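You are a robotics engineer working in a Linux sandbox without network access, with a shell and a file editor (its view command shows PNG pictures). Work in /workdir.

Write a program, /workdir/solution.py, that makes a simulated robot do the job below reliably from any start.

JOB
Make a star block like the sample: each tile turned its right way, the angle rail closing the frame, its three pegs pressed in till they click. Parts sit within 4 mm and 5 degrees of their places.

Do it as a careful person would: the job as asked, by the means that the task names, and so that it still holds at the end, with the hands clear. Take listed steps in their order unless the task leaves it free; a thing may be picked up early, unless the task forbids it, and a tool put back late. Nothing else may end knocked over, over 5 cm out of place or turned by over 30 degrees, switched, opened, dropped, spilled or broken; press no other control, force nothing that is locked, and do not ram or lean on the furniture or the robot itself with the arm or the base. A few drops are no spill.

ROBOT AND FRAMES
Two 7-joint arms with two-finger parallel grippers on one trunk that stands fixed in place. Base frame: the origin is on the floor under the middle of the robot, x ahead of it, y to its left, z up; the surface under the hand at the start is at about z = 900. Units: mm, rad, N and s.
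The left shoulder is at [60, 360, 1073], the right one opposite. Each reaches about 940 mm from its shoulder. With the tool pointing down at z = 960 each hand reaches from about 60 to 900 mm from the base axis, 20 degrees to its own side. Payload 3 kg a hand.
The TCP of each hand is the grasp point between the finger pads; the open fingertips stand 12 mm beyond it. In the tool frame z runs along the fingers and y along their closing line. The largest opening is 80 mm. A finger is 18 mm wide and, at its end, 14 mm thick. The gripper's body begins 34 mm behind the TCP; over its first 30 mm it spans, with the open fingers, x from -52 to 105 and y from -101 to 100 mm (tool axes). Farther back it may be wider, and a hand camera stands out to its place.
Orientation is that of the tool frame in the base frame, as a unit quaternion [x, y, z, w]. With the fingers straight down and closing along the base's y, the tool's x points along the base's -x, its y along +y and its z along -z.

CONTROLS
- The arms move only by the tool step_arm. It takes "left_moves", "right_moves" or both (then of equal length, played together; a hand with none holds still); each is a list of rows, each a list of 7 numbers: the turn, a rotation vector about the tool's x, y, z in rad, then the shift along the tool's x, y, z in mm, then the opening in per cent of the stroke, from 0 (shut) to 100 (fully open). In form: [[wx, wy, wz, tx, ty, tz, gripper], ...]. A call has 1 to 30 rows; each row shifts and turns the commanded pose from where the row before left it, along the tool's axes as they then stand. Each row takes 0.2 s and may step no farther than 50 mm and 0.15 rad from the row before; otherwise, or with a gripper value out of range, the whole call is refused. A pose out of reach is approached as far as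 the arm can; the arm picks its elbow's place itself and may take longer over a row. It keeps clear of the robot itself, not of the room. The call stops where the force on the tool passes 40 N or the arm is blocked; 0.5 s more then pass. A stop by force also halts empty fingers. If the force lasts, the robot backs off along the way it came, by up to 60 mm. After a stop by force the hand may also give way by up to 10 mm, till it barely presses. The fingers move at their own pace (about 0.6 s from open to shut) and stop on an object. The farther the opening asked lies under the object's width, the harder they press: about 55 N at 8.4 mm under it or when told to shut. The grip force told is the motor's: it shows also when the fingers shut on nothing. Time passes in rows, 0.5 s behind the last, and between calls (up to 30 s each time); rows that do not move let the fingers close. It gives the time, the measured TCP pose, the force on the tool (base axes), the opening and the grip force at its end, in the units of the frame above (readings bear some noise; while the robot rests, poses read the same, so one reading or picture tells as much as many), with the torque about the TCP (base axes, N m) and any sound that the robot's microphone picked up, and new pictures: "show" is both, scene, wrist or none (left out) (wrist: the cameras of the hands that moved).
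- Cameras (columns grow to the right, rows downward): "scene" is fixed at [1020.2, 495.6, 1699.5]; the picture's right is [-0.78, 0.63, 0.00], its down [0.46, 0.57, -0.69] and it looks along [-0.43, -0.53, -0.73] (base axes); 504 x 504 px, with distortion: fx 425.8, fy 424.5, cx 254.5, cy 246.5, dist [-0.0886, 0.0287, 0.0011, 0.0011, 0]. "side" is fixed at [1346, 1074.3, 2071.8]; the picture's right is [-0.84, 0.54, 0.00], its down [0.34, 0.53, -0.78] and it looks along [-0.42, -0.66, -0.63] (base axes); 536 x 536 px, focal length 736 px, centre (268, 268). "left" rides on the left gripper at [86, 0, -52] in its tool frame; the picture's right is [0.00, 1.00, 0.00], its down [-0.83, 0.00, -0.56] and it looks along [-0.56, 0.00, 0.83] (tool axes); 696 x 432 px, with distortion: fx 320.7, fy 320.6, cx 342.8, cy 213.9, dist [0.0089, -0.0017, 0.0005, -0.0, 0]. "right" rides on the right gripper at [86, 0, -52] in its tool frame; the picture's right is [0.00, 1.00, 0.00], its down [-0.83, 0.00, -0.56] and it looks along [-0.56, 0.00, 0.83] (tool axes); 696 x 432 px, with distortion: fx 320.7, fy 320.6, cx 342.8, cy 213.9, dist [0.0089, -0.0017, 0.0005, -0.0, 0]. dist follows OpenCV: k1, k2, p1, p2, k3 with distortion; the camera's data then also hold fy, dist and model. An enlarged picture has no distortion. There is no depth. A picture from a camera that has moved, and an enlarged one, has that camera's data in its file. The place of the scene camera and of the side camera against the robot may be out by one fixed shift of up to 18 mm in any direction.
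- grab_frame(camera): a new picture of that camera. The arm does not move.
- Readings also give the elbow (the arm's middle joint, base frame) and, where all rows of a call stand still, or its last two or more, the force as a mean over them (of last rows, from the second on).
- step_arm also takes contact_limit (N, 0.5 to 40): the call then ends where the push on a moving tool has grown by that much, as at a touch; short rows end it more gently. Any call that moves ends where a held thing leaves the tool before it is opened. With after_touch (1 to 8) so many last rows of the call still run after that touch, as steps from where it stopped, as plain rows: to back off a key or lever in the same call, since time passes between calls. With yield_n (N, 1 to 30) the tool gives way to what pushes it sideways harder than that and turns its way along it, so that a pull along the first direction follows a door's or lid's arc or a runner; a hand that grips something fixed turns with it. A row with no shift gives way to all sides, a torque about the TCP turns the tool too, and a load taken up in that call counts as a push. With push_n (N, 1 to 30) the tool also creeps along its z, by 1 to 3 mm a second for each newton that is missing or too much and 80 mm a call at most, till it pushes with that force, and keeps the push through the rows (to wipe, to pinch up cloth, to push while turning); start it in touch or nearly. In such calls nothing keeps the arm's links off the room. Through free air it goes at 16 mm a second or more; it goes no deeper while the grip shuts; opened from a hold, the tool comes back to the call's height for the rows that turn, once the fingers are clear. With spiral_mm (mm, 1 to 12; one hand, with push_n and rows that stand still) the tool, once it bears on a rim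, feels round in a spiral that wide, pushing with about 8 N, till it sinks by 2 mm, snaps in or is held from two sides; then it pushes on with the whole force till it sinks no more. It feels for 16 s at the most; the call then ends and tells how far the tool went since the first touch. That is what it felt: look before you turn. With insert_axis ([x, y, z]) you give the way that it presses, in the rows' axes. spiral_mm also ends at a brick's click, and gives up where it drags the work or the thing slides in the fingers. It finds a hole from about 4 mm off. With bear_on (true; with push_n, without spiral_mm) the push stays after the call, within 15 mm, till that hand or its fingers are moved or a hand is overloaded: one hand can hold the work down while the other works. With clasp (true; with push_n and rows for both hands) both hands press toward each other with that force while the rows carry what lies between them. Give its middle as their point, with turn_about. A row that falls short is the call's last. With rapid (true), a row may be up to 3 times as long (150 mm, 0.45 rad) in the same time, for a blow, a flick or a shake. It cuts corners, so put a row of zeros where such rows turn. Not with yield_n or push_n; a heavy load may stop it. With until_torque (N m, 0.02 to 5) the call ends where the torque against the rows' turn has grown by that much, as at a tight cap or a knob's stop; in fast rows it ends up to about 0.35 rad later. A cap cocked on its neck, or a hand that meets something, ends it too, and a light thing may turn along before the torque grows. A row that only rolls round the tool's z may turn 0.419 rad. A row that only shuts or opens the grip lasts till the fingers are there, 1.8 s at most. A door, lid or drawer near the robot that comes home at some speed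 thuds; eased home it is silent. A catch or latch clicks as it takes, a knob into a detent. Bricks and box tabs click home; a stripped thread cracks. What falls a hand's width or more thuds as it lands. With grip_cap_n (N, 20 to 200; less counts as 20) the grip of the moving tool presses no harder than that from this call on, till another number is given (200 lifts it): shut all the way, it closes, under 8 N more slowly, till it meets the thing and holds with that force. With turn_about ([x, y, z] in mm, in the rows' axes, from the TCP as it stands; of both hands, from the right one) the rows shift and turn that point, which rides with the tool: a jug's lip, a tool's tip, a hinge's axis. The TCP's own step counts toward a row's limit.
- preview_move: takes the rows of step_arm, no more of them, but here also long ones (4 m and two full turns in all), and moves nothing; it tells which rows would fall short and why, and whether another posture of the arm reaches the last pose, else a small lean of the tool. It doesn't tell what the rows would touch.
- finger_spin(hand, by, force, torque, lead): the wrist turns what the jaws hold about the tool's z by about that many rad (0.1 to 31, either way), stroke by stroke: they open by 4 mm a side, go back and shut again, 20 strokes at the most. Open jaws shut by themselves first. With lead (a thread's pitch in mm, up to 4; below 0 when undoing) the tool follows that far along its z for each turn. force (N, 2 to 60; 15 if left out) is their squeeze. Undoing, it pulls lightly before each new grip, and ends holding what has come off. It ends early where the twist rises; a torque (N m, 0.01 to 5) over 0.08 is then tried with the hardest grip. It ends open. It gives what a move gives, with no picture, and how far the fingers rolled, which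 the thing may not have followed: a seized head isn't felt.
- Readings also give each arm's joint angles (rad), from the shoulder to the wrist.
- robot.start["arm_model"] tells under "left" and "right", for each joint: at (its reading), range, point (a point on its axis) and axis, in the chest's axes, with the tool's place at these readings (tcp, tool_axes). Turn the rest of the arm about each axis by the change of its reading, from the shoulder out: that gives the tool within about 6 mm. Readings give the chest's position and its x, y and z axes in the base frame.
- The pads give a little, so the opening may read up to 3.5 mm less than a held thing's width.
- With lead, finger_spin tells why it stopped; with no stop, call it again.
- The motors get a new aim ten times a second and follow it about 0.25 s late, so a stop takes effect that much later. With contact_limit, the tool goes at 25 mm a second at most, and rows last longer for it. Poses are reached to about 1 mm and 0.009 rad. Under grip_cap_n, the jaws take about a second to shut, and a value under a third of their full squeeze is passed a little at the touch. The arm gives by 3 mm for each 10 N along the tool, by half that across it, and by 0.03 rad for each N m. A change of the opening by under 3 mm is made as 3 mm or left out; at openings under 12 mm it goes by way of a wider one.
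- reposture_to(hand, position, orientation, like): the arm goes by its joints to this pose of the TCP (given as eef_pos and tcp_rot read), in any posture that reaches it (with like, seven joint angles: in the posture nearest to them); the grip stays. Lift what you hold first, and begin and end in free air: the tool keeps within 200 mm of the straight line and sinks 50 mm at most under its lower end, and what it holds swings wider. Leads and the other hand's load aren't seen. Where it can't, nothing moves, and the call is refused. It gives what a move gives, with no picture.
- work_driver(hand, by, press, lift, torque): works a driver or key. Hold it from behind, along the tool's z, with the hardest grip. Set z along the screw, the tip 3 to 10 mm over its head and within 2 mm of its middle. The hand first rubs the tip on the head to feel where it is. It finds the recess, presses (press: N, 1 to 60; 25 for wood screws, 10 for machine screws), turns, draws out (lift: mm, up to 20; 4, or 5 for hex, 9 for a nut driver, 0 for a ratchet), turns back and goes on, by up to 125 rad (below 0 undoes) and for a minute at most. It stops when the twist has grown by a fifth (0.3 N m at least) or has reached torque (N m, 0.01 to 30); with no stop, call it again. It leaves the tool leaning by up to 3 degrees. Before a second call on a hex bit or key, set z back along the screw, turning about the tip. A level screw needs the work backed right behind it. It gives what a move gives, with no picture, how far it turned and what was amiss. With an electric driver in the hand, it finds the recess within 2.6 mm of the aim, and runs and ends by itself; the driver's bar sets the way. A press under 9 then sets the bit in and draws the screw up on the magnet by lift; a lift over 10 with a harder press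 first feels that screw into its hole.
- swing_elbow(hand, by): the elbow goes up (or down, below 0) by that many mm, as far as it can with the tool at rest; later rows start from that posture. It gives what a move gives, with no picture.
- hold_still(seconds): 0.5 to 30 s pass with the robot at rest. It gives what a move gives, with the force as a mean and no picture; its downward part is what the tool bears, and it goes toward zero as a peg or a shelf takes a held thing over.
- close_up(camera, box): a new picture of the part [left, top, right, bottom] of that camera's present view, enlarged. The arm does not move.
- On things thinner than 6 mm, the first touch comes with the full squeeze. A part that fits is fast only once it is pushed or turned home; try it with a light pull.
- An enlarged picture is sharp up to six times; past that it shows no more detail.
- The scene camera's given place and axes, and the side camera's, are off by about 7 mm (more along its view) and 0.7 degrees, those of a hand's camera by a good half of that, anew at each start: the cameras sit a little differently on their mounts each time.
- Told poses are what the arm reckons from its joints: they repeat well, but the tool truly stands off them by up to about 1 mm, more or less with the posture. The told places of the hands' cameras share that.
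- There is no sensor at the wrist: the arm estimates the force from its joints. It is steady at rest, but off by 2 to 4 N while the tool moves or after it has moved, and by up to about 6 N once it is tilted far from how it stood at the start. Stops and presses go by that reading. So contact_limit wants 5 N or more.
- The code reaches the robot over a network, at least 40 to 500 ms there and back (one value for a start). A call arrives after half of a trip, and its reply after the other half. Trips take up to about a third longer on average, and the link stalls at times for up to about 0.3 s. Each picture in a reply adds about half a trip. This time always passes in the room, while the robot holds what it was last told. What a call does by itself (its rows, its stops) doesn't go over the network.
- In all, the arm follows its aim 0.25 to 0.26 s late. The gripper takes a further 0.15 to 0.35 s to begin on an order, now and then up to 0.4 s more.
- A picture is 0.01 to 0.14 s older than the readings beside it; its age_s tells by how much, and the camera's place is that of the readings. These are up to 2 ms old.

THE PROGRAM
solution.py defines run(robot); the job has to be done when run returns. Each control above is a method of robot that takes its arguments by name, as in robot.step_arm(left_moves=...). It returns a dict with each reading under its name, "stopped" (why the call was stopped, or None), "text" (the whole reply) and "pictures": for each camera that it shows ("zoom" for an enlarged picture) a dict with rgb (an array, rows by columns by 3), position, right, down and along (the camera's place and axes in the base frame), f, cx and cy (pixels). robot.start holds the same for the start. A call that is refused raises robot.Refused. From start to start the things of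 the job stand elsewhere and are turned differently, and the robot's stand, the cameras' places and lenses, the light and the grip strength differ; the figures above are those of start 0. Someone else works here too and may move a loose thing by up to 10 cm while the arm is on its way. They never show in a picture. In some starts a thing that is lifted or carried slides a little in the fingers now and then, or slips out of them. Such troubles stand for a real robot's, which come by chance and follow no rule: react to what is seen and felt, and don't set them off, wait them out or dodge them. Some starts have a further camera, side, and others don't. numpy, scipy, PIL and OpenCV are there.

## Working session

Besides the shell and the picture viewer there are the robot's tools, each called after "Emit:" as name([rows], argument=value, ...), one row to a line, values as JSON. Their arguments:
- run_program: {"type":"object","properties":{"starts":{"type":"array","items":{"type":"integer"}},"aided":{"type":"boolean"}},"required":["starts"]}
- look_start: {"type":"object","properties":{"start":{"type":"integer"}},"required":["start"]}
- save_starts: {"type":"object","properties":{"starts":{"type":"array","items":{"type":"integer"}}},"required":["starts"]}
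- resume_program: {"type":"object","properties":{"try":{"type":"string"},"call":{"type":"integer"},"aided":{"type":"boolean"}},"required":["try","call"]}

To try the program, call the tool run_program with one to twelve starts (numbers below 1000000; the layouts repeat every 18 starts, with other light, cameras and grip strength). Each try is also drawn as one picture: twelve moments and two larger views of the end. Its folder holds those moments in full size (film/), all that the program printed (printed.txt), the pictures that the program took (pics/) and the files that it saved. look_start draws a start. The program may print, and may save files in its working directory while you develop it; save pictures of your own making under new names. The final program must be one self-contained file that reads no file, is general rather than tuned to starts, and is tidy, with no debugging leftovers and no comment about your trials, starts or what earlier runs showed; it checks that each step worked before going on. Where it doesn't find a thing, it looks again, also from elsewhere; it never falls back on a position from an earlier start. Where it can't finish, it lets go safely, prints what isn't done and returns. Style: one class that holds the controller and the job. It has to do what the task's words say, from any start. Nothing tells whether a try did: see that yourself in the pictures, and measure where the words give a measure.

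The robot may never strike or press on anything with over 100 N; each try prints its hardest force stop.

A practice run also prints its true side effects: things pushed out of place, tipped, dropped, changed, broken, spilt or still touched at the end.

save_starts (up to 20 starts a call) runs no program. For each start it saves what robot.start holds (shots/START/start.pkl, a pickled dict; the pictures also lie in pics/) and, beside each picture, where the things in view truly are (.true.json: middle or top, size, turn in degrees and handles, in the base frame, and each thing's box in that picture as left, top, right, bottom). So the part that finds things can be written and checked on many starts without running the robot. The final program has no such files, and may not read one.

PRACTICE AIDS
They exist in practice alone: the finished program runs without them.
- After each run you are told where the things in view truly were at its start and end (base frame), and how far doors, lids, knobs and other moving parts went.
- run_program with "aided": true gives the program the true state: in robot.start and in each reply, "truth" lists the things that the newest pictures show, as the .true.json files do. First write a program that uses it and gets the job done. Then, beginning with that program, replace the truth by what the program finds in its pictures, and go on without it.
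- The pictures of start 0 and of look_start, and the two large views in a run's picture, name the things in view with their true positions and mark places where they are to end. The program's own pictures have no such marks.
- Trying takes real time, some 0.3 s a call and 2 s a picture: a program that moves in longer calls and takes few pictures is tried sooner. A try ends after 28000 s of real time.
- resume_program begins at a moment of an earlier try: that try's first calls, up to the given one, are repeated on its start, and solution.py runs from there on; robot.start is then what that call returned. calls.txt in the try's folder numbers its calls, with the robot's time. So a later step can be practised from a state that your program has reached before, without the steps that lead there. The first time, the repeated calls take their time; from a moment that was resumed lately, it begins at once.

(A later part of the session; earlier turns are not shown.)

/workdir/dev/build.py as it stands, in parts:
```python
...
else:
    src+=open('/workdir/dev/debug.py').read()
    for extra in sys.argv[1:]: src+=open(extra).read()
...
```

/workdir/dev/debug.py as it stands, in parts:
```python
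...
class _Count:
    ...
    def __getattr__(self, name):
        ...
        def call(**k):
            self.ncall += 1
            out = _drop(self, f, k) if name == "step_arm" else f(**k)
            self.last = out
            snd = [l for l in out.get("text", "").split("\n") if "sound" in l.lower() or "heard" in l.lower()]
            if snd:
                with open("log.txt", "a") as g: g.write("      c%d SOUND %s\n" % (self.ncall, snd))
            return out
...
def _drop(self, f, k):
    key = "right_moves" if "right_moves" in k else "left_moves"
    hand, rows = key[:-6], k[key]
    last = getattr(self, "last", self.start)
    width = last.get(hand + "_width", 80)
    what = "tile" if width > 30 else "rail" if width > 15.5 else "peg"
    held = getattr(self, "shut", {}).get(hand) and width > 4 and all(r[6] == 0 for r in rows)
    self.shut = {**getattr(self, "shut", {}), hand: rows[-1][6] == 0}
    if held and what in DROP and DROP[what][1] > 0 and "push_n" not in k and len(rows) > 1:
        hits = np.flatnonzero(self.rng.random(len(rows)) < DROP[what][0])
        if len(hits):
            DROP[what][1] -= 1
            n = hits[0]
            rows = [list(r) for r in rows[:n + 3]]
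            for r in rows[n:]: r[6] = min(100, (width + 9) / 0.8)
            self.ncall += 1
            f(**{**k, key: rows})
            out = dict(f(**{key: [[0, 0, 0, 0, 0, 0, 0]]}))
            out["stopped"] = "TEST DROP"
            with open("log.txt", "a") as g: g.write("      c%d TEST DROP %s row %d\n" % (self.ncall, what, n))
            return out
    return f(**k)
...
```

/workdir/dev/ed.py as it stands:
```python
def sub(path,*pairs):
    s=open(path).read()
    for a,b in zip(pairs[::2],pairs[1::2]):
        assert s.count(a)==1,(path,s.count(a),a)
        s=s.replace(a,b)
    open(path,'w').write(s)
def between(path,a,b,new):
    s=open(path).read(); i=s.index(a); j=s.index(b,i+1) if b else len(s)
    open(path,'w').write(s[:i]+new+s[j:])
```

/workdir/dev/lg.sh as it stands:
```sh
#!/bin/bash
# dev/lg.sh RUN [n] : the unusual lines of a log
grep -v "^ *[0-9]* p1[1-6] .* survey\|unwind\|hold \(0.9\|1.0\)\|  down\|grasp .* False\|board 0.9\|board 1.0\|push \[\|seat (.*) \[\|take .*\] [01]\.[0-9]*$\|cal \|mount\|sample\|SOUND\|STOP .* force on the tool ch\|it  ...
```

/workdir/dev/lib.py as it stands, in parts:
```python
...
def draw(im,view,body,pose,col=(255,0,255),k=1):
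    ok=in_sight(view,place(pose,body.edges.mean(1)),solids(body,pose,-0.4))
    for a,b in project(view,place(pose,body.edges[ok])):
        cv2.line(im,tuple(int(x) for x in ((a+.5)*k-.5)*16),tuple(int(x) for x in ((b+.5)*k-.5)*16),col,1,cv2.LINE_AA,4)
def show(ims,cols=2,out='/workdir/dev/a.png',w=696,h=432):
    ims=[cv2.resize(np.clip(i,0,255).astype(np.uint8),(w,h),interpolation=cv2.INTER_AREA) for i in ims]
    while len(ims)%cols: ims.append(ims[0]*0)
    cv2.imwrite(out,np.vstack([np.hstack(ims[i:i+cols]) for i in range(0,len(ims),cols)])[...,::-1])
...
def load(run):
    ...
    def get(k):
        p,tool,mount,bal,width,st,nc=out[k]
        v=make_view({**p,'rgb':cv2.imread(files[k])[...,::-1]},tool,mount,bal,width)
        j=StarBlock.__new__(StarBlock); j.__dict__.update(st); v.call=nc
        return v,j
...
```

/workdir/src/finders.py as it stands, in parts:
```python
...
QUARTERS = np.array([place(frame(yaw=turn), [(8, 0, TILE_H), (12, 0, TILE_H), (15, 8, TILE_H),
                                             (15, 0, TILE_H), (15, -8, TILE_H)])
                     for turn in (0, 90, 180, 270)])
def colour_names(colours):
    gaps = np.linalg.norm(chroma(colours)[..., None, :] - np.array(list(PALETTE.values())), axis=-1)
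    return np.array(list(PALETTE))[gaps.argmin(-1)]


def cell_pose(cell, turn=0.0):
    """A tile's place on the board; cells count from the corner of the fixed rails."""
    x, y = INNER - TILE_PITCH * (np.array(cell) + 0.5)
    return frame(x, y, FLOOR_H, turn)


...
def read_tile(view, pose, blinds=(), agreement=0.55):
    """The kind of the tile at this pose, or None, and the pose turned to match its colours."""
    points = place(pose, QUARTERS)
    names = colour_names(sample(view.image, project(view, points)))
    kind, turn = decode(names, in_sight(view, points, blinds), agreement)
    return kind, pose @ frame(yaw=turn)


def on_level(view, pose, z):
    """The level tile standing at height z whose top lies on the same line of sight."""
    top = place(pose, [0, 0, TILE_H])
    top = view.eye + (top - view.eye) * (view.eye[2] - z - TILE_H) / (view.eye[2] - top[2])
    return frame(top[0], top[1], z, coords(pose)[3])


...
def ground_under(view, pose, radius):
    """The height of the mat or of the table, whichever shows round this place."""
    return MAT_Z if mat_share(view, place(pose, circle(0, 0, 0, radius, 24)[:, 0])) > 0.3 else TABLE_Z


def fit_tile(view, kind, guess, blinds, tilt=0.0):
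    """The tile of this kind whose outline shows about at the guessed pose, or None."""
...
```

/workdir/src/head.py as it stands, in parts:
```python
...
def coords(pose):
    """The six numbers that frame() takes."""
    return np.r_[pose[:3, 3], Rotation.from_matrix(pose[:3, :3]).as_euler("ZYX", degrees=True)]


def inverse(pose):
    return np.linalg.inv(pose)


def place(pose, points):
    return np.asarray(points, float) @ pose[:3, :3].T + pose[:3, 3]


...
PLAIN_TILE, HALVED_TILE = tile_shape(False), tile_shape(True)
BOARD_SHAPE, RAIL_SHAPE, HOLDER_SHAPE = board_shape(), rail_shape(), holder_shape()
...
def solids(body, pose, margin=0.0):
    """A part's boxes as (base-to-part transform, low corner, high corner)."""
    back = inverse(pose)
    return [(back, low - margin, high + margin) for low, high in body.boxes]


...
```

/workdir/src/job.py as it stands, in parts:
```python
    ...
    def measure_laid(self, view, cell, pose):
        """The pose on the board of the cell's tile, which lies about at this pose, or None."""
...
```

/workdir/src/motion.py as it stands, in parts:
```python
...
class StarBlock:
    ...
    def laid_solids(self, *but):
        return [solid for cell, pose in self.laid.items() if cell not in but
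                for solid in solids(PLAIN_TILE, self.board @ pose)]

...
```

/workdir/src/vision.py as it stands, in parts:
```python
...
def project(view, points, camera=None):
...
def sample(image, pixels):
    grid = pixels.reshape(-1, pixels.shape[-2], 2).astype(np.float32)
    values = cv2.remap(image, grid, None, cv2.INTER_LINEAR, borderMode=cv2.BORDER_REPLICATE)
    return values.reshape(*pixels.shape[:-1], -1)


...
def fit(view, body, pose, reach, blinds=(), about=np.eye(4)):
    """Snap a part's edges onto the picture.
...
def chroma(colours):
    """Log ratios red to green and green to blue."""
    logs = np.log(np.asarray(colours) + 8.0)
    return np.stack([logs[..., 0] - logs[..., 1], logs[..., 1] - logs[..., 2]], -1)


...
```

```bash
cd /workdir && sed -i 's/            self.last = out$/            self.last = out if "left_width" in out or "right_width" in out else self.last/' dev/debug.py && python3 - <<'EOF'
exec(open('/workdir/dev/ed.py').read())
sub('/workdir/dev/debug.py','''width = last.get(hand + "_width", 80)''','''width = last.get(hand + "_width", 0)''')
EOF
dev/lg.sh 021_start15 200 150 | tail -n +71 | grep -v "fallen$" | head -20; cat > dev/t39.py <<'EOF'
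exec(open('/workdir/dev/lib.py').read())
def u8(v): return np.ascontiguousarray(np.clip(v.image,0,255).astype(np.uint8))
ims=[]
g=load('021_start0'); v,j=g(80); t=[t for t in j.tiles if t.kind=='blue'][0]; print(coords(t.pose))
bl=solids(BOARD_SHAPE,j.board)+j.laid_solids()
p=on_level(v,t.pose,ground_under(v,t.pose,34)); print(coords(p), read_tile(v,p,bl)[0]); f=fit(v,HALVED_TILE,read_tile(v,p,bl)[1],[3,3,0,6,0,0],bl); print(f.quality,f.count, colour_names(sample(v.image,project(v,place(f.pose,QUARTERS)))), chroma(sample(v.image,project(v,place(f.pose,QUARTERS)))).mean(1))
im=u8(v); ims.append(im.copy()); draw(im,v,HALVED_TILE,f.pose); ims.append(im)
g=load('021_start9'); v,j=g(60); cell=(2,1); pose=cell_pose(cell,0); print(j.design[cell])
bl=solids(BOARD_SHAPE, j.board) + j.laid_solids(cell)
r=fit(v,HALVED_TILE,j.board@pose,[9,9,0,10,0,0],bl); print(r.quality,r.count,coords(inverse(j.board@pose)@r.pose)); print(fit_tile(v,'red',r.pose,bl)); print(read_tile(v,r.pose,bl,.85)); print(j.measure_laid(v,cell,pose))
im=u8(v); ims.append(im.copy()); draw(im,v,HALVED_TILE,r.pose); ims.append(im)
show(ims,2)
EOF
python3 dev/t39.py
```

```text
  841 p128 c516 peg right [457.9 121.9 937.4 -6.5 0.0 0.0] [-0.8 -0.4 0.0 0.0 0.0 0.0] 0.98 57 1.00 0.48
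  854 p129 c525   aim 2 0.78 [0.2 -0.5 0.7 0.0 -0.1 -0.5] 0.88 14 [0.1 -0.4]
  858 p129 c528   lower [1.1 -0.3 -10.9 0.2 -0.5 -0.0] [2.2 -0.7 6.7]
  862 p130 c532   stands 11.00 0.77 47 1.00 0.46
  870 p130 c534   press right [725.9 -364.6 957.7 0.0 0.0 0.0] 1 -0.30 [-7.0 0.5 27.2]
  872 p131 c537   rail seat 0.87 [0.3 0.2 0.6 0.2 0.3 -0.2]
  878 p133 c541 peg right [463.6 168.7 937.4 -6.5 0.0 0.0] [-1.0 0.0 0.0 0.0 0.0 0.0] 0.95 55 1.00 0.44
  891 p134 c550   aim 0 0.74 [1.3 -0.5 0.8 0.0 -0.0 -0.4] 0.94 15 [0.2 -0.2]
  895 p134 c553   lower [1.3 0.0 -12.1 0.2 -0.4 0.2] [0.4 1.9 3.3]
  899 p135 c557   stands 11.00 0.89 54 1.00 0.72
  906 p135 c559   press right [575.0 -364.9 957.7 0.0 0.0 0.0] 1 -0.30 [-0.2 -0.1 4.3]
  914 p137 c564 peg right [469.2 215.8 937.4 -6.6 0.0 0.0] [-0.6 0.3 0.0 -0.0 0.0 0.0] 0.95 55 1.00 0.47
  927 p138 c573   aim 1 0.75 [0.8 -0.4 0.6 -0.0 -0.3 -0.5] 0.94 15 [0.6 0.0]
  931 p138 c576   lower [1.6 -0.0 -11.4 0.3 -0.3 0.0] [1.8 -1.5 4.3]
  935 p139 c580   stands 11.00 0.92 55 1.00 0.62
  942 p139 c582   press right [574.9 -213.5 957.7 0.0 0.0 0.0] 1 -0.30 [-3.0 0.2 2.6]
  945 p140 c585 verify [-0.0 -0.2 0.4 0.6 -0.1 -0.1 -0.2 0.7 0.5 -0.1 1.0 0.9 0.3 0.7 0.4 -0.0] 0.73 [-0.1 0.0 0.1 0.0 -0.1 -0.1]
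[ 584.07 -241.17  900.    -90.04    0.      0.  ]
[ 584.07 -241.17  900.    -90.04    0.      0.  ] None
1.0 37 [['cream' 'cream' 'cream' 'cream' 'cream']
 ['blue' 'blue' 'blue' 'blue' 'blue']
 ['cream' 'cream' 'cream' 'cream' 'cream']
 ['cream' 'cream' 'cream' 'cream' 'cream']] [[ 0.04 -0.15]
 [-0.01 -0.22]
 [ 0.18  0.25]
 [ 0.18  0.25]]
('red', 0)
0.75 27 [-0.59 -0.92  0.   -0.21  0.    0.  ]
None
('red', array([[   1.  ,    0.01,    0.  ,  695.59],
       [  -0.01,    1.  ,    0.  , -105.39],
       [   0.  ,    0.  ,    1.  ,  917.  ],
       [   0.  ,    0.  ,    0.  ,    1.  ]]))
None
```

View /workdir/dev/a.png

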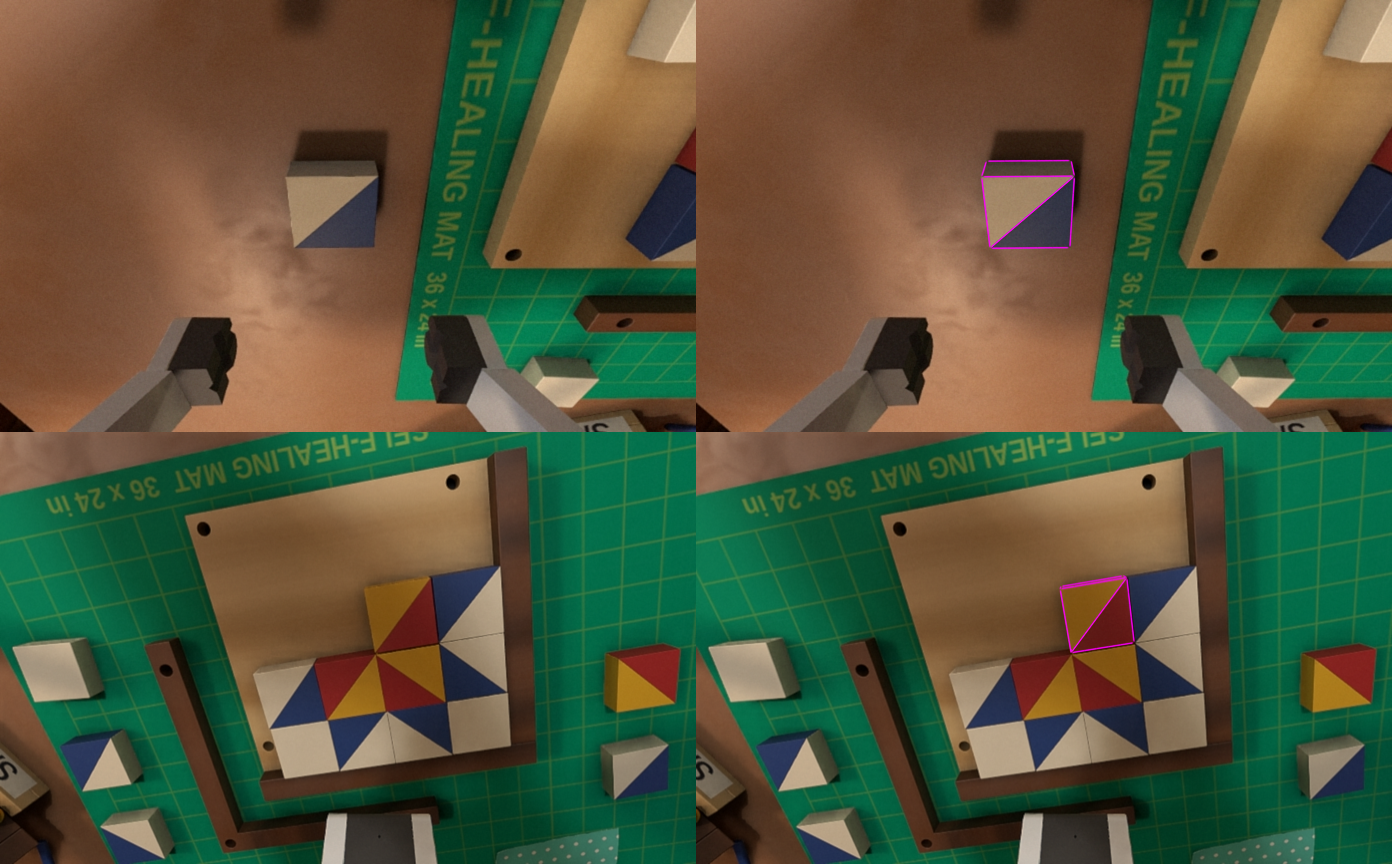

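```bash
cd /workdir && wc -l src/*.py && cat src/head.py src/vision.py
```

```text
  314 src/finders.py
  244 src/head.py
  869 src/job.py
  222 src/motion.py
  244 src/vision.py
 1893 total
"""Lay a star block like the sample, close its frame with the angle rail and press in the pegs.

Lengths are in mm, angles in degrees. A pose is a 4 x 4 matrix in the base frame. A stance is a pose
of a hand written as [x, y, z, yaw, pitch, roll], in which all angles are zero with the fingers down.
"""
import itertools
from types import SimpleNamespace

import cv2
import numpy as np
from scipy.ndimage import gaussian_filter1d, maximum_filter1d
from scipy.optimize import least_squares
from scipy.spatial.transform import Rotation

# The parts. Each has its frame on its underside, with z up; a peg has it on top of its head.
TABLE_Z, MAT_Z = 900.0, 903.0
TILE, TILE_H, TILE_PITCH = 40.0, 16.0, 40.3
BOARD, INNER, FLOOR_H = 99.15, 81.4, 14.0       # half widths; the fixed rails are at +x and +y
RAIL_W, RAIL_H, RAIL_LEG = 18.0, 14.0, 170.5    # from the corner hole, the legs run along +x and +y
RAIL_HOLES = np.array([[0.0, 0.0], [0.0, 151.4], [151.4, 0.0]])
RAIL_RUNS = np.array([[(1, 0, 0), (0, 1, 0)], [(0, 1, 0), (0, -1, 0)], [(1, 0, 0), (-1, 0, 0)]])   # on from each hole
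RAIL_SEAT = -90.15                              # x and y of the corner hole on the board
HOLDER, HOLDER_H, PEG_SPACING = (18.0, 70.0), 22.0, 50.0
HEAD_R, HEAD_H, CHAMFER, SHAFT_R, SHAFT_H = 7.5, 14.4, 1.6, 3.8, 22.4
PEG_H, PEG_PROUD = HEAD_H + SHAFT_H, 17.5       # its length, and how far it stands out of its holder
LEVELS = (MAT_Z, MAT_Z + FLOOR_H, MAT_Z + FLOOR_H + TILE_H)     # where a dropped thing may come to lie

# The hand, in the tool frame.
TIP, FINGER_W, FINGER_T, STROKE = 12.3, 18.0, 14.0, 80.0
CAMERA = np.array([[0, -0.829, -0.559, 86], [1, 0, 0, 0], [0, -0.559, 0.829, -52], [0, 0, 0, 1]])
FINGERS_DOWN = np.diag([-1.0, 1.0, -1.0, 1.0])
POSTURE = [0.3, 0.3, 0.0, 1.5, 0.0, 1.7, 0.3]   # joint angles with the elbow up
OVERHEAD = 965.0                                # the TCP's height at which a load clears all parts
LEANS = sorted([*range(-30, 31, 5), 33, 36, 39, 42], key=abs)


# ---------------------------------------------------------------- geometry

def frame(x=0.0, y=0.0, z=0.0, yaw=0.0, pitch=0.0, roll=0.0):
    pose = np.eye(4)
    pose[:3, :3] = Rotation.from_euler("ZYX", [yaw, pitch, roll], degrees=True).as_matrix()
    pose[:3, 3] = x, y, z
    return pose


def coords(pose):
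    """The six numbers that frame() takes."""
    return np.r_[pose[:3, 3], Rotation.from_matrix(pose[:3, :3]).as_euler("ZYX", degrees=True)]


def inverse(pose):
    return np.linalg.inv(pose)


def place(pose, points):
    return np.asarray(points, float) @ pose[:3, :3].T + pose[:3, 3]


def distance(one, other):
    """How far apart two poses lie, seen from above."""
    return np.linalg.norm(one[:2, 3] - other[:2, 3])


def slope(pose):
    """The angle between a pose's z and the vertical."""
    return np.degrees(np.arccos(np.clip(pose[2, 2], -1, 1)))


def shifted(pose, by):
    return frame(*by) @ pose


def heading_of(peg):
    """The direction in which a lying peg's tip points."""
    return np.degrees(np.arctan2(-peg[1, 2], -peg[0, 2]))


def listed(thing, things):
    return any(thing is other for other in things)


def wrap(angle, period=360.0):
    return (angle + period / 2) % period - period / 2


def tool_pose(stance):
    x, y, z, yaw, pitch, roll = stance
    return frame(x, y, z, yaw, pitch, -roll) @ FINGERS_DOWN


def stance_of(pose, near_yaw):
    x, y, z, yaw, pitch, roll = coords(pose @ FINGERS_DOWN)
    return np.array([x, y, z, near_yaw + wrap(yaw - near_yaw), pitch, -roll])


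def raised(stance, by):
    return np.asarray(stance, float) + [0, 0, by, 0, 0, 0]


def segments(points, piece):
    """Cut a polyline into pieces of about that length, sparing its corners."""
    points, out = np.asarray(points, float), []
    for a, b in zip(points[:-1], points[1:]):
        length = np.linalg.norm(b - a)
        cuts = np.linspace(1.0, length - 1.0, max(1, round(length / piece)) + 1)
        cuts = a + np.outer(cuts, (b - a) / length)
        out.append(np.stack([cuts[:-1], cuts[1:]], 1))
    return np.concatenate(out)


def outline(corners, z, piece):
    return segments([(x, y, z) for x, y in [*corners, corners[0]]], piece)


def circle(x, y, z, radius, sides=10):
    turn = np.linspace(0, 2 * np.pi, sides + 1)
    radius = radius / np.cos(0.8 * np.pi / sides)
    ring = np.c_[x + radius * np.cos(turn), y + radius * np.sin(turn), np.full(sides + 1, z)]
    return np.stack([ring[:-1], ring[1:]], 1)


def prism(corners, height, piece):
    posts = [segments([(x, y, 0), (x, y, height)], piece) for x, y in corners]
    return np.concatenate([outline(corners, height, piece), outline(corners, 0, piece), *posts])


def rectangle(x, y):
    return [(x, y), (-x, y), (-x, -y), (x, -y)]


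def square(half, z=0.0):
    return np.array([(x, y, z) for x, y in rectangle(half, half)])


def shape(edges, boxes, top=None, top_z=0.0):
    """A part's look: its edges in short pieces, its body as boxes, and the outline to search for."""
    return SimpleNamespace(edges=np.concatenate(edges), boxes=np.array(boxes, float),
                           top=top, top_z=top_z)


def tile_shape(halved):
    half = TILE / 2
    corners = rectangle(half, half)
    edges = [prism(corners, TILE_H, 7.5)]
    if halved:
        edges.append(segments([(-half, half, TILE_H), (half, -half, TILE_H)], 7.5))
    return shape(edges, [[(-half, -half, 0), (half, half, TILE_H)]], corners, TILE_H)


def board_shape():
    b, i, low, high = BOARD, INNER, FLOOR_H, FLOOR_H + RAIL_H
    floor = [(i, i), (-b, i), (-b, -b), (i, -b)]
    rails = [(b, b), (-b, b), (-b, i), (i, i), (i, -b), (b, -b)]
    edges = [outline(floor, low, 12), outline(rails, high, 12), outline(rectangle(b, b), 0, 12)]
    edges += [circle(x, y, low, 4.1, 8) for x, y in RAIL_HOLES + RAIL_SEAT]
    boxes = [[(-b, -b, 0), (b, b, low)], [(i, -b, 0), (b, b, high)], [(-b, i, 0), (b, b, high)]]
    return shape(edges, boxes, floor, low)


def rail_shape():
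    w, leg = RAIL_W / 2, RAIL_LEG
    corners = [(-w, -w), (leg, -w), (leg, w), (w, w), (w, leg), (-w, leg)]
    edges = [prism(corners, RAIL_H, 12)] + [circle(x, y, RAIL_H, 4.5, 8) for x, y in RAIL_HOLES]
    boxes = [[(-w, -w, 0), (leg, w, RAIL_H)], [(-w, -w, 0), (w, leg, RAIL_H)]]
    return shape(edges, boxes, corners, RAIL_H)


def holder_shape():
    x, y = HOLDER
    return shape([prism(rectangle(x, y), HOLDER_H, 9)], [[(-x, -y, 0), (x, y, HOLDER_H)]],
                 rectangle(x, y), HOLDER_H)


def peg_shape(eye):
    """A peg as it looks from this point in its own frame."""
    away, end = max(np.hypot(*eye[:2]), 2 * HEAD_R), 0.5 - PEG_H
    edges = [circle(0, 0, 0, HEAD_R - CHAMFER, 20)] if eye[2] > 0 else []
    for radius, top, bottom in ((HEAD_R, -CHAMFER, -HEAD_H), (SHAFT_R, -HEAD_H, end)):
        x = radius ** 2 / away
        y = np.sqrt(radius ** 2 - x ** 2)
        edges += [segments([(x, side * y, top), (x, side * y, bottom)], 3) for side in (1, -1)]
        for z in (top, bottom) if radius == HEAD_R else (bottom,):
            rim = circle(0, 0, z, radius, round(2.7 * radius))
            whole = eye[2] > away if z == top else eye[2] < z
            edges.append(rim[whole | (rim[:, :, 0].mean(1) > x)])
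    r, s = 0.85 * HEAD_R, 0.85 * SHAFT_R
    boxes = [[(-r, -0.6 * r, -HEAD_H), (r, 0.6 * r, -CHAMFER)], [(-0.6 * r, -r, -HEAD_H), (0.6 * r, r, -CHAMFER)],
             [(-s, -s, end), (s, s, -HEAD_H)]]
    return shape([place(frame(yaw=np.degrees(np.arctan2(eye[1], eye[0]))), np.concatenate(edges))], boxes)


def lying_peg_shape():
    """The outline of a peg on its side, with its tip toward +x."""
    half = [(0, HEAD_R), (HEAD_H, HEAD_R), (HEAD_H, SHAFT_R), (PEG_H, SHAFT_R)]
    corners = half + [(x, -y) for x, y in half[::-1]]
    return shape([outline(corners, 0, 4)], [], corners, 0.0)


PLAIN_TILE, HALVED_TILE = tile_shape(False), tile_shape(True)
BOARD_SHAPE, RAIL_SHAPE, HOLDER_SHAPE = board_shape(), rail_shape(), holder_shape()
PEG_SHAPE, LYING_PEG = peg_shape(np.array([100.0, 0, 0])), lying_peg_shape()
PEG_AT_REST = frame(-PEG_H / 2, 0, HEAD_R + 0.5, 0, -84)
RAIL_HOME = frame(RAIL_SEAT, RAIL_SEAT, FLOOR_H)
HOLE_SHAPE = shape([circle(0, 0, 0, 4.5, 16)], [])


def solids(body, pose, margin=0.0):
    """A part's boxes as (base-to-part transform, low corner, high corner)."""
    back = inverse(pose)
    return [(back, low - margin, high + margin) for low, high in body.boxes]


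def inside(points, boxes):
    """Whether any of the points lies in any of the solids."""
    return any(np.all((low < local) & (local < high), -1).any()
               for back, low, high in boxes for local in [place(back, points)])


def finger_boxes(width):
    boxes = []
    for side in (1, -1):
        pad = sorted([side * width / 2, side * (width / 2 + FINGER_T)])
        shank = sorted([side * (width / 2 + 5), side * (width / 2 + 29)])
        boxes += [[(-FINGER_W / 2, pad[0], -10), (FINGER_W / 2, pad[1], TIP)],
                  [(-11, shank[0], -36), (11, shank[1], -10)]]
    return SimpleNamespace(boxes=np.array(boxes, float))


def hand_points(width):
    """Points on the hand's underside in the tool frame, and the room that each needs."""
    half = width / 2
    rungs = [(half, TIP), (half + FINGER_T / 2, TIP), (half + FINGER_T, TIP), (half + FINGER_T, -6),
             (half + 20, -14), (half + 29, -26)]
    fingers = [(x, side * y, z) for x in (-9, 0, 9) for side in (1, -1) for y, z in rungs]
    body = [*itertools.product((-22, 0, 22), np.linspace(-101, 101, 15), [-34]),
            *itertools.product((-30, 30), (-101, 101), (-60, -100)),
            *itertools.product((-52, -37), (-22, 0, 22), [-45]),
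            *itertools.product((66, 86, 106), (-20, 0, 20), (-38, -70))]
    return np.array(fingers + body, float), np.repeat([1.0, 3.5], [len(fingers), len(body)])


def lowest(lean):
    """How far the fingertips of a leaning hand reach below the TCP."""
    return TIP * np.cos(np.radians(lean)) + FINGER_W / 2 * abs(np.sin(np.radians(lean)))

# ---------------------------------------------------------------- vision

def make_view(picture, tool, mount, balance, width):
    """A hand camera's picture, corrected for its colour cast and its mount's error (tool frame)."""
    told = np.eye(4)
    told[:3] = np.c_[picture["right"], picture["down"], picture["along"], picture["position"]]
    camera = tool @ mount @ inverse(tool) @ told
    return SimpleNamespace(
        image=(picture["rgb"] * balance).astype(np.float32), tool=tool, told=told, camera=camera,
        eye=camera[:3, 3], focal=np.array([picture["f"], picture.get("fy", picture["f"])]),
        centre=np.array([picture["cx"], picture["cy"]]), dist=picture.get("dist", np.zeros(5)),
        fingers=solids(finger_boxes(width), tool, 1.5))


def camera_pose(view, mount):
    """Where the view's camera would be with this error of its mount."""
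    return view.tool @ mount @ inverse(view.tool) @ view.told


def project(view, points, camera=None):
    local = place(inverse(view.camera if camera is None else camera), points)
    x, y = np.moveaxis(local[..., :2] / np.maximum(local[..., 2:], 1.0), -1, 0)
    k1, k2, p1, p2 = view.dist[:4]
    r2 = np.minimum(x * x + y * y, 3.0)
    radial = 1 + k1 * r2 + k2 * r2 * r2
    bent = np.stack([x * radial + 2 * p1 * x * y + p2 * (r2 + 2 * x * x),
                     y * radial + 2 * p2 * x * y + p1 * (r2 + 2 * y * y)], -1)
    return bent * view.focal + view.centre


def sample(image, pixels):
    grid = pixels.reshape(-1, pixels.shape[-2], 2).astype(np.float32)
    values = cv2.remap(image, grid, None, cv2.INTER_LINEAR, borderMode=cv2.BORDER_REPLICATE)
    return values.reshape(*pixels.shape[:-1], -1)


def in_frame(view, points, border=3):
    pixels = project(view, points)
    return np.all((pixels > border) & (pixels < np.array(view.image.shape[1::-1]) - 1 - border), -1)


def in_sight(view, points, blinds=(), border=3):
    """Which points lie in the picture with no finger or other solid before them."""
    seen = in_frame(view, points, border)
    for back, low, high in [*view.fingers, *blinds]:
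        start, end = place(back, view.eye), place(back, points)
        step = np.where(np.abs(end - start) < 1e-6, 1e-6, end - start)
        near, far = (low - start) / step, (high - start) / step
        enter, leave = np.minimum(near, far).max(-1), np.maximum(near, far).min(-1)
        seen &= ~((enter < leave) & (enter < 1) & (leave > 0))
    return seen


def contrast(change):
    """The size of a relative change of colour; hue counts more than shade, which shadows alter."""
    shade = change.mean(-1, keepdims=True)
    return np.sqrt(shade[..., 0] ** 2 + 2.5 * ((change - shade) ** 2).sum(-1))


def normals(ends):
    along = ends[:, 1] - ends[:, 0]
    return along[:, ::-1] * [-1, 1] / np.linalg.norm(along, axis=1, keepdims=True)


def edge_profiles(view, ends, span):
    """For each projected piece of edge, the edge strength at offsets up to span pixels across it."""
    along, normal = ends[:, 1] - ends[:, 0], normals(ends)
    count = int(2 * (span + 6))
    offsets = np.arange(-count, count + 1) / 2
    spots = ends[:, None, 0] + np.linspace(0.1, 0.9, 7)[:, None] * along[:, None]
    colours = sample(view.image, spots[:, :, None] + offsets[:, None] * normal[:, None, None])
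    light = ((colours + 15) ** 1.8).mean(1)     # a lens blurs light, not pixel values
    slope = gaussian_filter1d(light, 1.8, axis=1, order=1)
    strength = contrast(1.33 * slope / maximum_filter1d(light, 15, axis=1))
    return offsets[10:-10], strength[:, 10:-10]


def sensitivity(view, pose, points, normal):
    """Pixels that the points move along their normals for each of the six coordinates."""
    base = project(view, place(pose, points))
    moved = [project(view, place(pose @ frame(*step), points)) for step in 0.05 * np.eye(6)]
    return np.stack([((each - base) * normal).sum(1) / 0.05 for each in moved], 1)


def fit(view, body, pose, reach, blinds=(), about=np.eye(4)):
    """Snap a part's edges onto the picture.

    reach gives how far each coordinate may be off, in the part's frame or in the frame "about" on it.
    The result holds the pose, the share of visible edges that were found there, and those edge points.
    """
    reach = np.array(reach, float)
    free = np.flatnonzero(reach)
    result = SimpleNamespace(pose=pose, quality=0.0, count=0)
    drift = np.zeros(len(free))
    for scale, window in ((1.0, None), (0.3, None), (0, 2.5), (0, 1.5), (0, 1.5)):
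        ends = project(view, place(pose, body.edges))
        middles = body.edges.mean(1)
        usable = in_sight(view, place(pose, middles), [*blinds, *solids(body, pose, -0.4)], 6)
        usable &= np.linalg.norm(ends[:, 1] - ends[:, 0], axis=1) > 1.5
        if usable.sum() < 8:
            return result
        ends, middles = ends[usable], middles[usable]
        normal = normals(ends)
        gain = sensitivity(view, pose @ about, place(inverse(about), middles), normal)[:, free]
        if window is None:
            step = best_shift(view, ends, gain, scale * reach[free])
        else:
            offsets, strength = edge_profiles(view, ends, window)
            offset, weight = nearest_edges(offsets, strength)
            step = np.zeros(len(free))
            stiffness = 0.5 / reach[free] ** 2
            for _ in range(4):
                trust = weight / (1 + ((offset - gain @ step) / 0.6) ** 2)
                step = np.linalg.solve(gain.T @ (trust[:, None] * gain) + np.diag(stiffness),
                                       gain.T @ (trust * offset) - stiffness * drift)
        drift += step
        pose = pose @ about @ frame(*np.bincount(free, step, 6)) @ inverse(about)
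    found = (weight > 0.3) & (np.abs(offset - gain @ step) < 1.1)
    return SimpleNamespace(pose=pose, quality=found.mean(), count=int(found.sum()),
                           points=middles[found], normal=normal[found],
                           pixels=(ends.mean(1) + offset[:, None] * normal)[found])


def best_fit(view, body, guesses, reach, blinds=(), about=np.eye(4), bias=0.0):
    """The best of the fits from several guesses; the first one wins unless it is worse by the bias."""
    fits = [fit(view, body, guess, reach, blinds, about) for guess in guesses]
    best = max(fits, key=lambda found: found.quality)
    return best if best.quality > fits[0].quality + bias else fits[0]


def best_shift(view, ends, gain, reach):
    """Search a grid of pose changes for the one that puts the most pieces on edges."""
    spans = np.percentile(np.abs(gain), 85, axis=0) * reach
    cell = 1.0
    while np.prod(2 * np.round(spans / cell) + 1) > 9000:
        cell *= 1.15
    axes = [np.linspace(-r, r, 2 * n + 1) if n else [0.0]
            for r, n in zip(reach, np.round(spans / cell).astype(int))]
    steps = np.stack(np.meshgrid(*axes, indexing="ij"), -1).reshape(-1, len(reach))
    moves = steps @ gain.T
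    offsets, strength = edge_profiles(view, ends, min(np.abs(moves).max() + 1, 120))
    merit = gaussian_filter1d(strength / (strength + 0.05), 0.9 * cell, axis=1)
    index = np.clip(np.round(2 * (moves - offsets[0])).astype(int), 0, len(offsets) - 1)
    score = merit[np.arange(len(ends)), index].mean(1)
    return steps[np.argmax(score - 0.01 * ((steps / reach) ** 2).sum(1))]


def nearest_edges(offsets, strength):
    """Each profile's best peak, with a weight that is zero where it has none."""
    inner = strength[:, 1:-1]
    peaks = np.where((inner >= strength[:, :-2]) & (inner > strength[:, 2:]), inner, 0)
    best = np.argmax(np.sqrt(peaks) / (1 + (offsets[1:-1] / 2.5) ** 2), 1)
    rows = np.arange(len(best))
    before, at, after = (strength[rows, best + k] for k in range(3))
    shift = np.clip(0.25 * (before - after) / np.minimum(before - 2 * at + after, -1e-9), -0.3, 0.3)
    height = peaks[rows, best]
    return offsets[best + 1] + shift, height ** 2 / (height ** 2 + 0.025 ** 2)


def plan_view(view, plane, radius, scale=1.5):
    """Edge strength in 24 directions round the origin of a plane, as if seen from straight above it."""
    steps = np.arange(-radius, radius, scale)
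    grid = place(plane, np.stack(np.meshgrid(steps, steps, [0.0], indexing="ij"), -1)[:, :, 0])
    coarse = in_sight(view, grid[::3, ::3])
    seen = np.kron(coarse, np.ones((3, 3), bool))[:len(steps), :len(steps)]
    rows, columns = np.flatnonzero(seen.any(1)), np.flatnonzero(seen.any(0))
    if len(rows) < 30 or len(columns) < 30:
        return None
    window = np.s_[rows[0]:rows[-1] + 1, columns[0]:columns[-1] + 1]
    grid, seen = grid[window], seen[window]
    zoom = view.focal[0] * scale / np.linalg.norm(view.eye - grid[seen].mean(0))
    image = cv2.GaussianBlur(view.image, (0, 0), max(0.4 * zoom, 0.3))
    logs = cv2.GaussianBlur(np.log(sample(image, project(view, grid)) + 15), (0, 0), 0.8)
    shade = logs.mean(-1, keepdims=True)
    logs = shade / np.sqrt(3) + (logs - shade) * np.sqrt(2.5)
    dx, dy = np.gradient(logs.astype(np.float32), axis=(0, 1))
    maps = []
    for angle in np.radians(np.arange(24) * 7.5):
        cos, sin = np.float32(np.cos(angle)), np.float32(np.sin(angle))
        u, v = np.mgrid[-4:5, -4:5]
        line = np.exp(-((u * cos + v * sin) / 3.5) ** 2 - ((v * cos - u * sin) / 0.7) ** 2)
        across, along = (np.linalg.norm(cv2.filter2D(part, -1, (line / line.sum()).astype(np.float32)),
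                                        axis=-1) for part in (dy * cos - dx * sin, dx * cos + dy * sin))
        clean = np.maximum(across - along, 0)
        maps.append(np.where(seen, np.log(0.12 + clean / (clean + 0.06)), np.log(0.3)).astype(np.float32))
    return SimpleNamespace(maps=maps, origin=plane @ frame(steps[rows[0]], steps[columns[0]]), scale=scale)


def search(plan, body, symmetry, limit):
    """The likeliest poses of a part whose top outline lies in the plan view's plane."""
    if plan is None:
        return []
    size = np.abs(np.array(body.top) - np.mean(body.top, 0)).max()
    pieces = outline(body.top, 0, max(9, size / 4))[..., :2]
    middles, runs = pieces.mean(1), pieces[:, 1] - pieces[:, 0]
    hub = middles.mean(0)
    angles = np.degrees(np.arctan2(runs[:, 1], runs[:, 0]))
    pad = int(np.linalg.norm(middles - hub, axis=1).max() / plan.scale) + 2
    slack = np.ones((3, 3) if size > 30 else (1, 1), np.uint8)
    maps = [np.pad(cv2.dilate(m, slack), pad, constant_values=np.log(0.25)) for m in plan.maps]
    rows, columns = plan.maps[0].shape
    best, best_yaw = np.full((rows, columns), -np.inf, np.float32), np.zeros((rows, columns))
    for yaw in np.arange(0, symmetry, 7.5 if size < 30 else 2.5):
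        shifts = np.round((middles - hub) @ frame(yaw=yaw)[:2, :2].T / plan.scale).astype(int) + pad
        score = np.zeros((rows, columns), np.float32)
        for (i, j), angle in zip(shifts, angles):
            score += maps[round((angle + yaw) / 7.5) % 24][i:i + rows, j:j + columns]
        best_yaw[score > best] = yaw
        best = np.maximum(best, score)
    best = np.exp(best / len(middles))
    peaks = np.argwhere((best >= cv2.dilate(best, np.ones((9, 9), np.uint8))) & (best > 0.33))
    peaks = sorted(peaks, key=lambda p: -best[tuple(p)])[:limit]
    return [plan.origin @ frame(i * plan.scale, j * plan.scale, -body.top_z, best_yaw[i, j]) @ frame(*-hub)
            for i, j in peaks]


def colours_at(view, points):
    return sample(view.image, project(view, np.atleast_2d(points))[None])[0]


def chroma(colours):
    """Log ratios red to green and green to blue."""
    logs = np.log(np.asarray(colours) + 8.0)
    return np.stack([logs[..., 0] - logs[..., 1], logs[..., 1] - logs[..., 2]], -1)


def calibrate(views, fits, board, trust):
    """The camera's error on its mount and the board's pose that best explain fits from several sides.

    trust is how far the given pose of the board may be off.
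    """
    def misses(x):
        mount, pose = CAMERA @ frame(*x[:6]) @ inverse(CAMERA), board @ frame(*x[6:])
        out = [x[:6] / [5, 5, 5, 0.4, 0.4, 0.4], x[6:] / [trust, trust, 0.5, trust / 3]]
        for view, found in zip(views, fits):
            pixels = project(view, place(pose, found.points), camera_pose(view, mount))
            out.append(((pixels - found.pixels) * found.normal).sum(1) / 3)
        return np.concatenate(out)

    x = least_squares(misses, np.zeros(10)).x
    spread = 3 * np.median(np.abs(misses(x)))
    return CAMERA @ frame(*x[:6]) @ inverse(CAMERA), board @ frame(*x[6:]), spread
```

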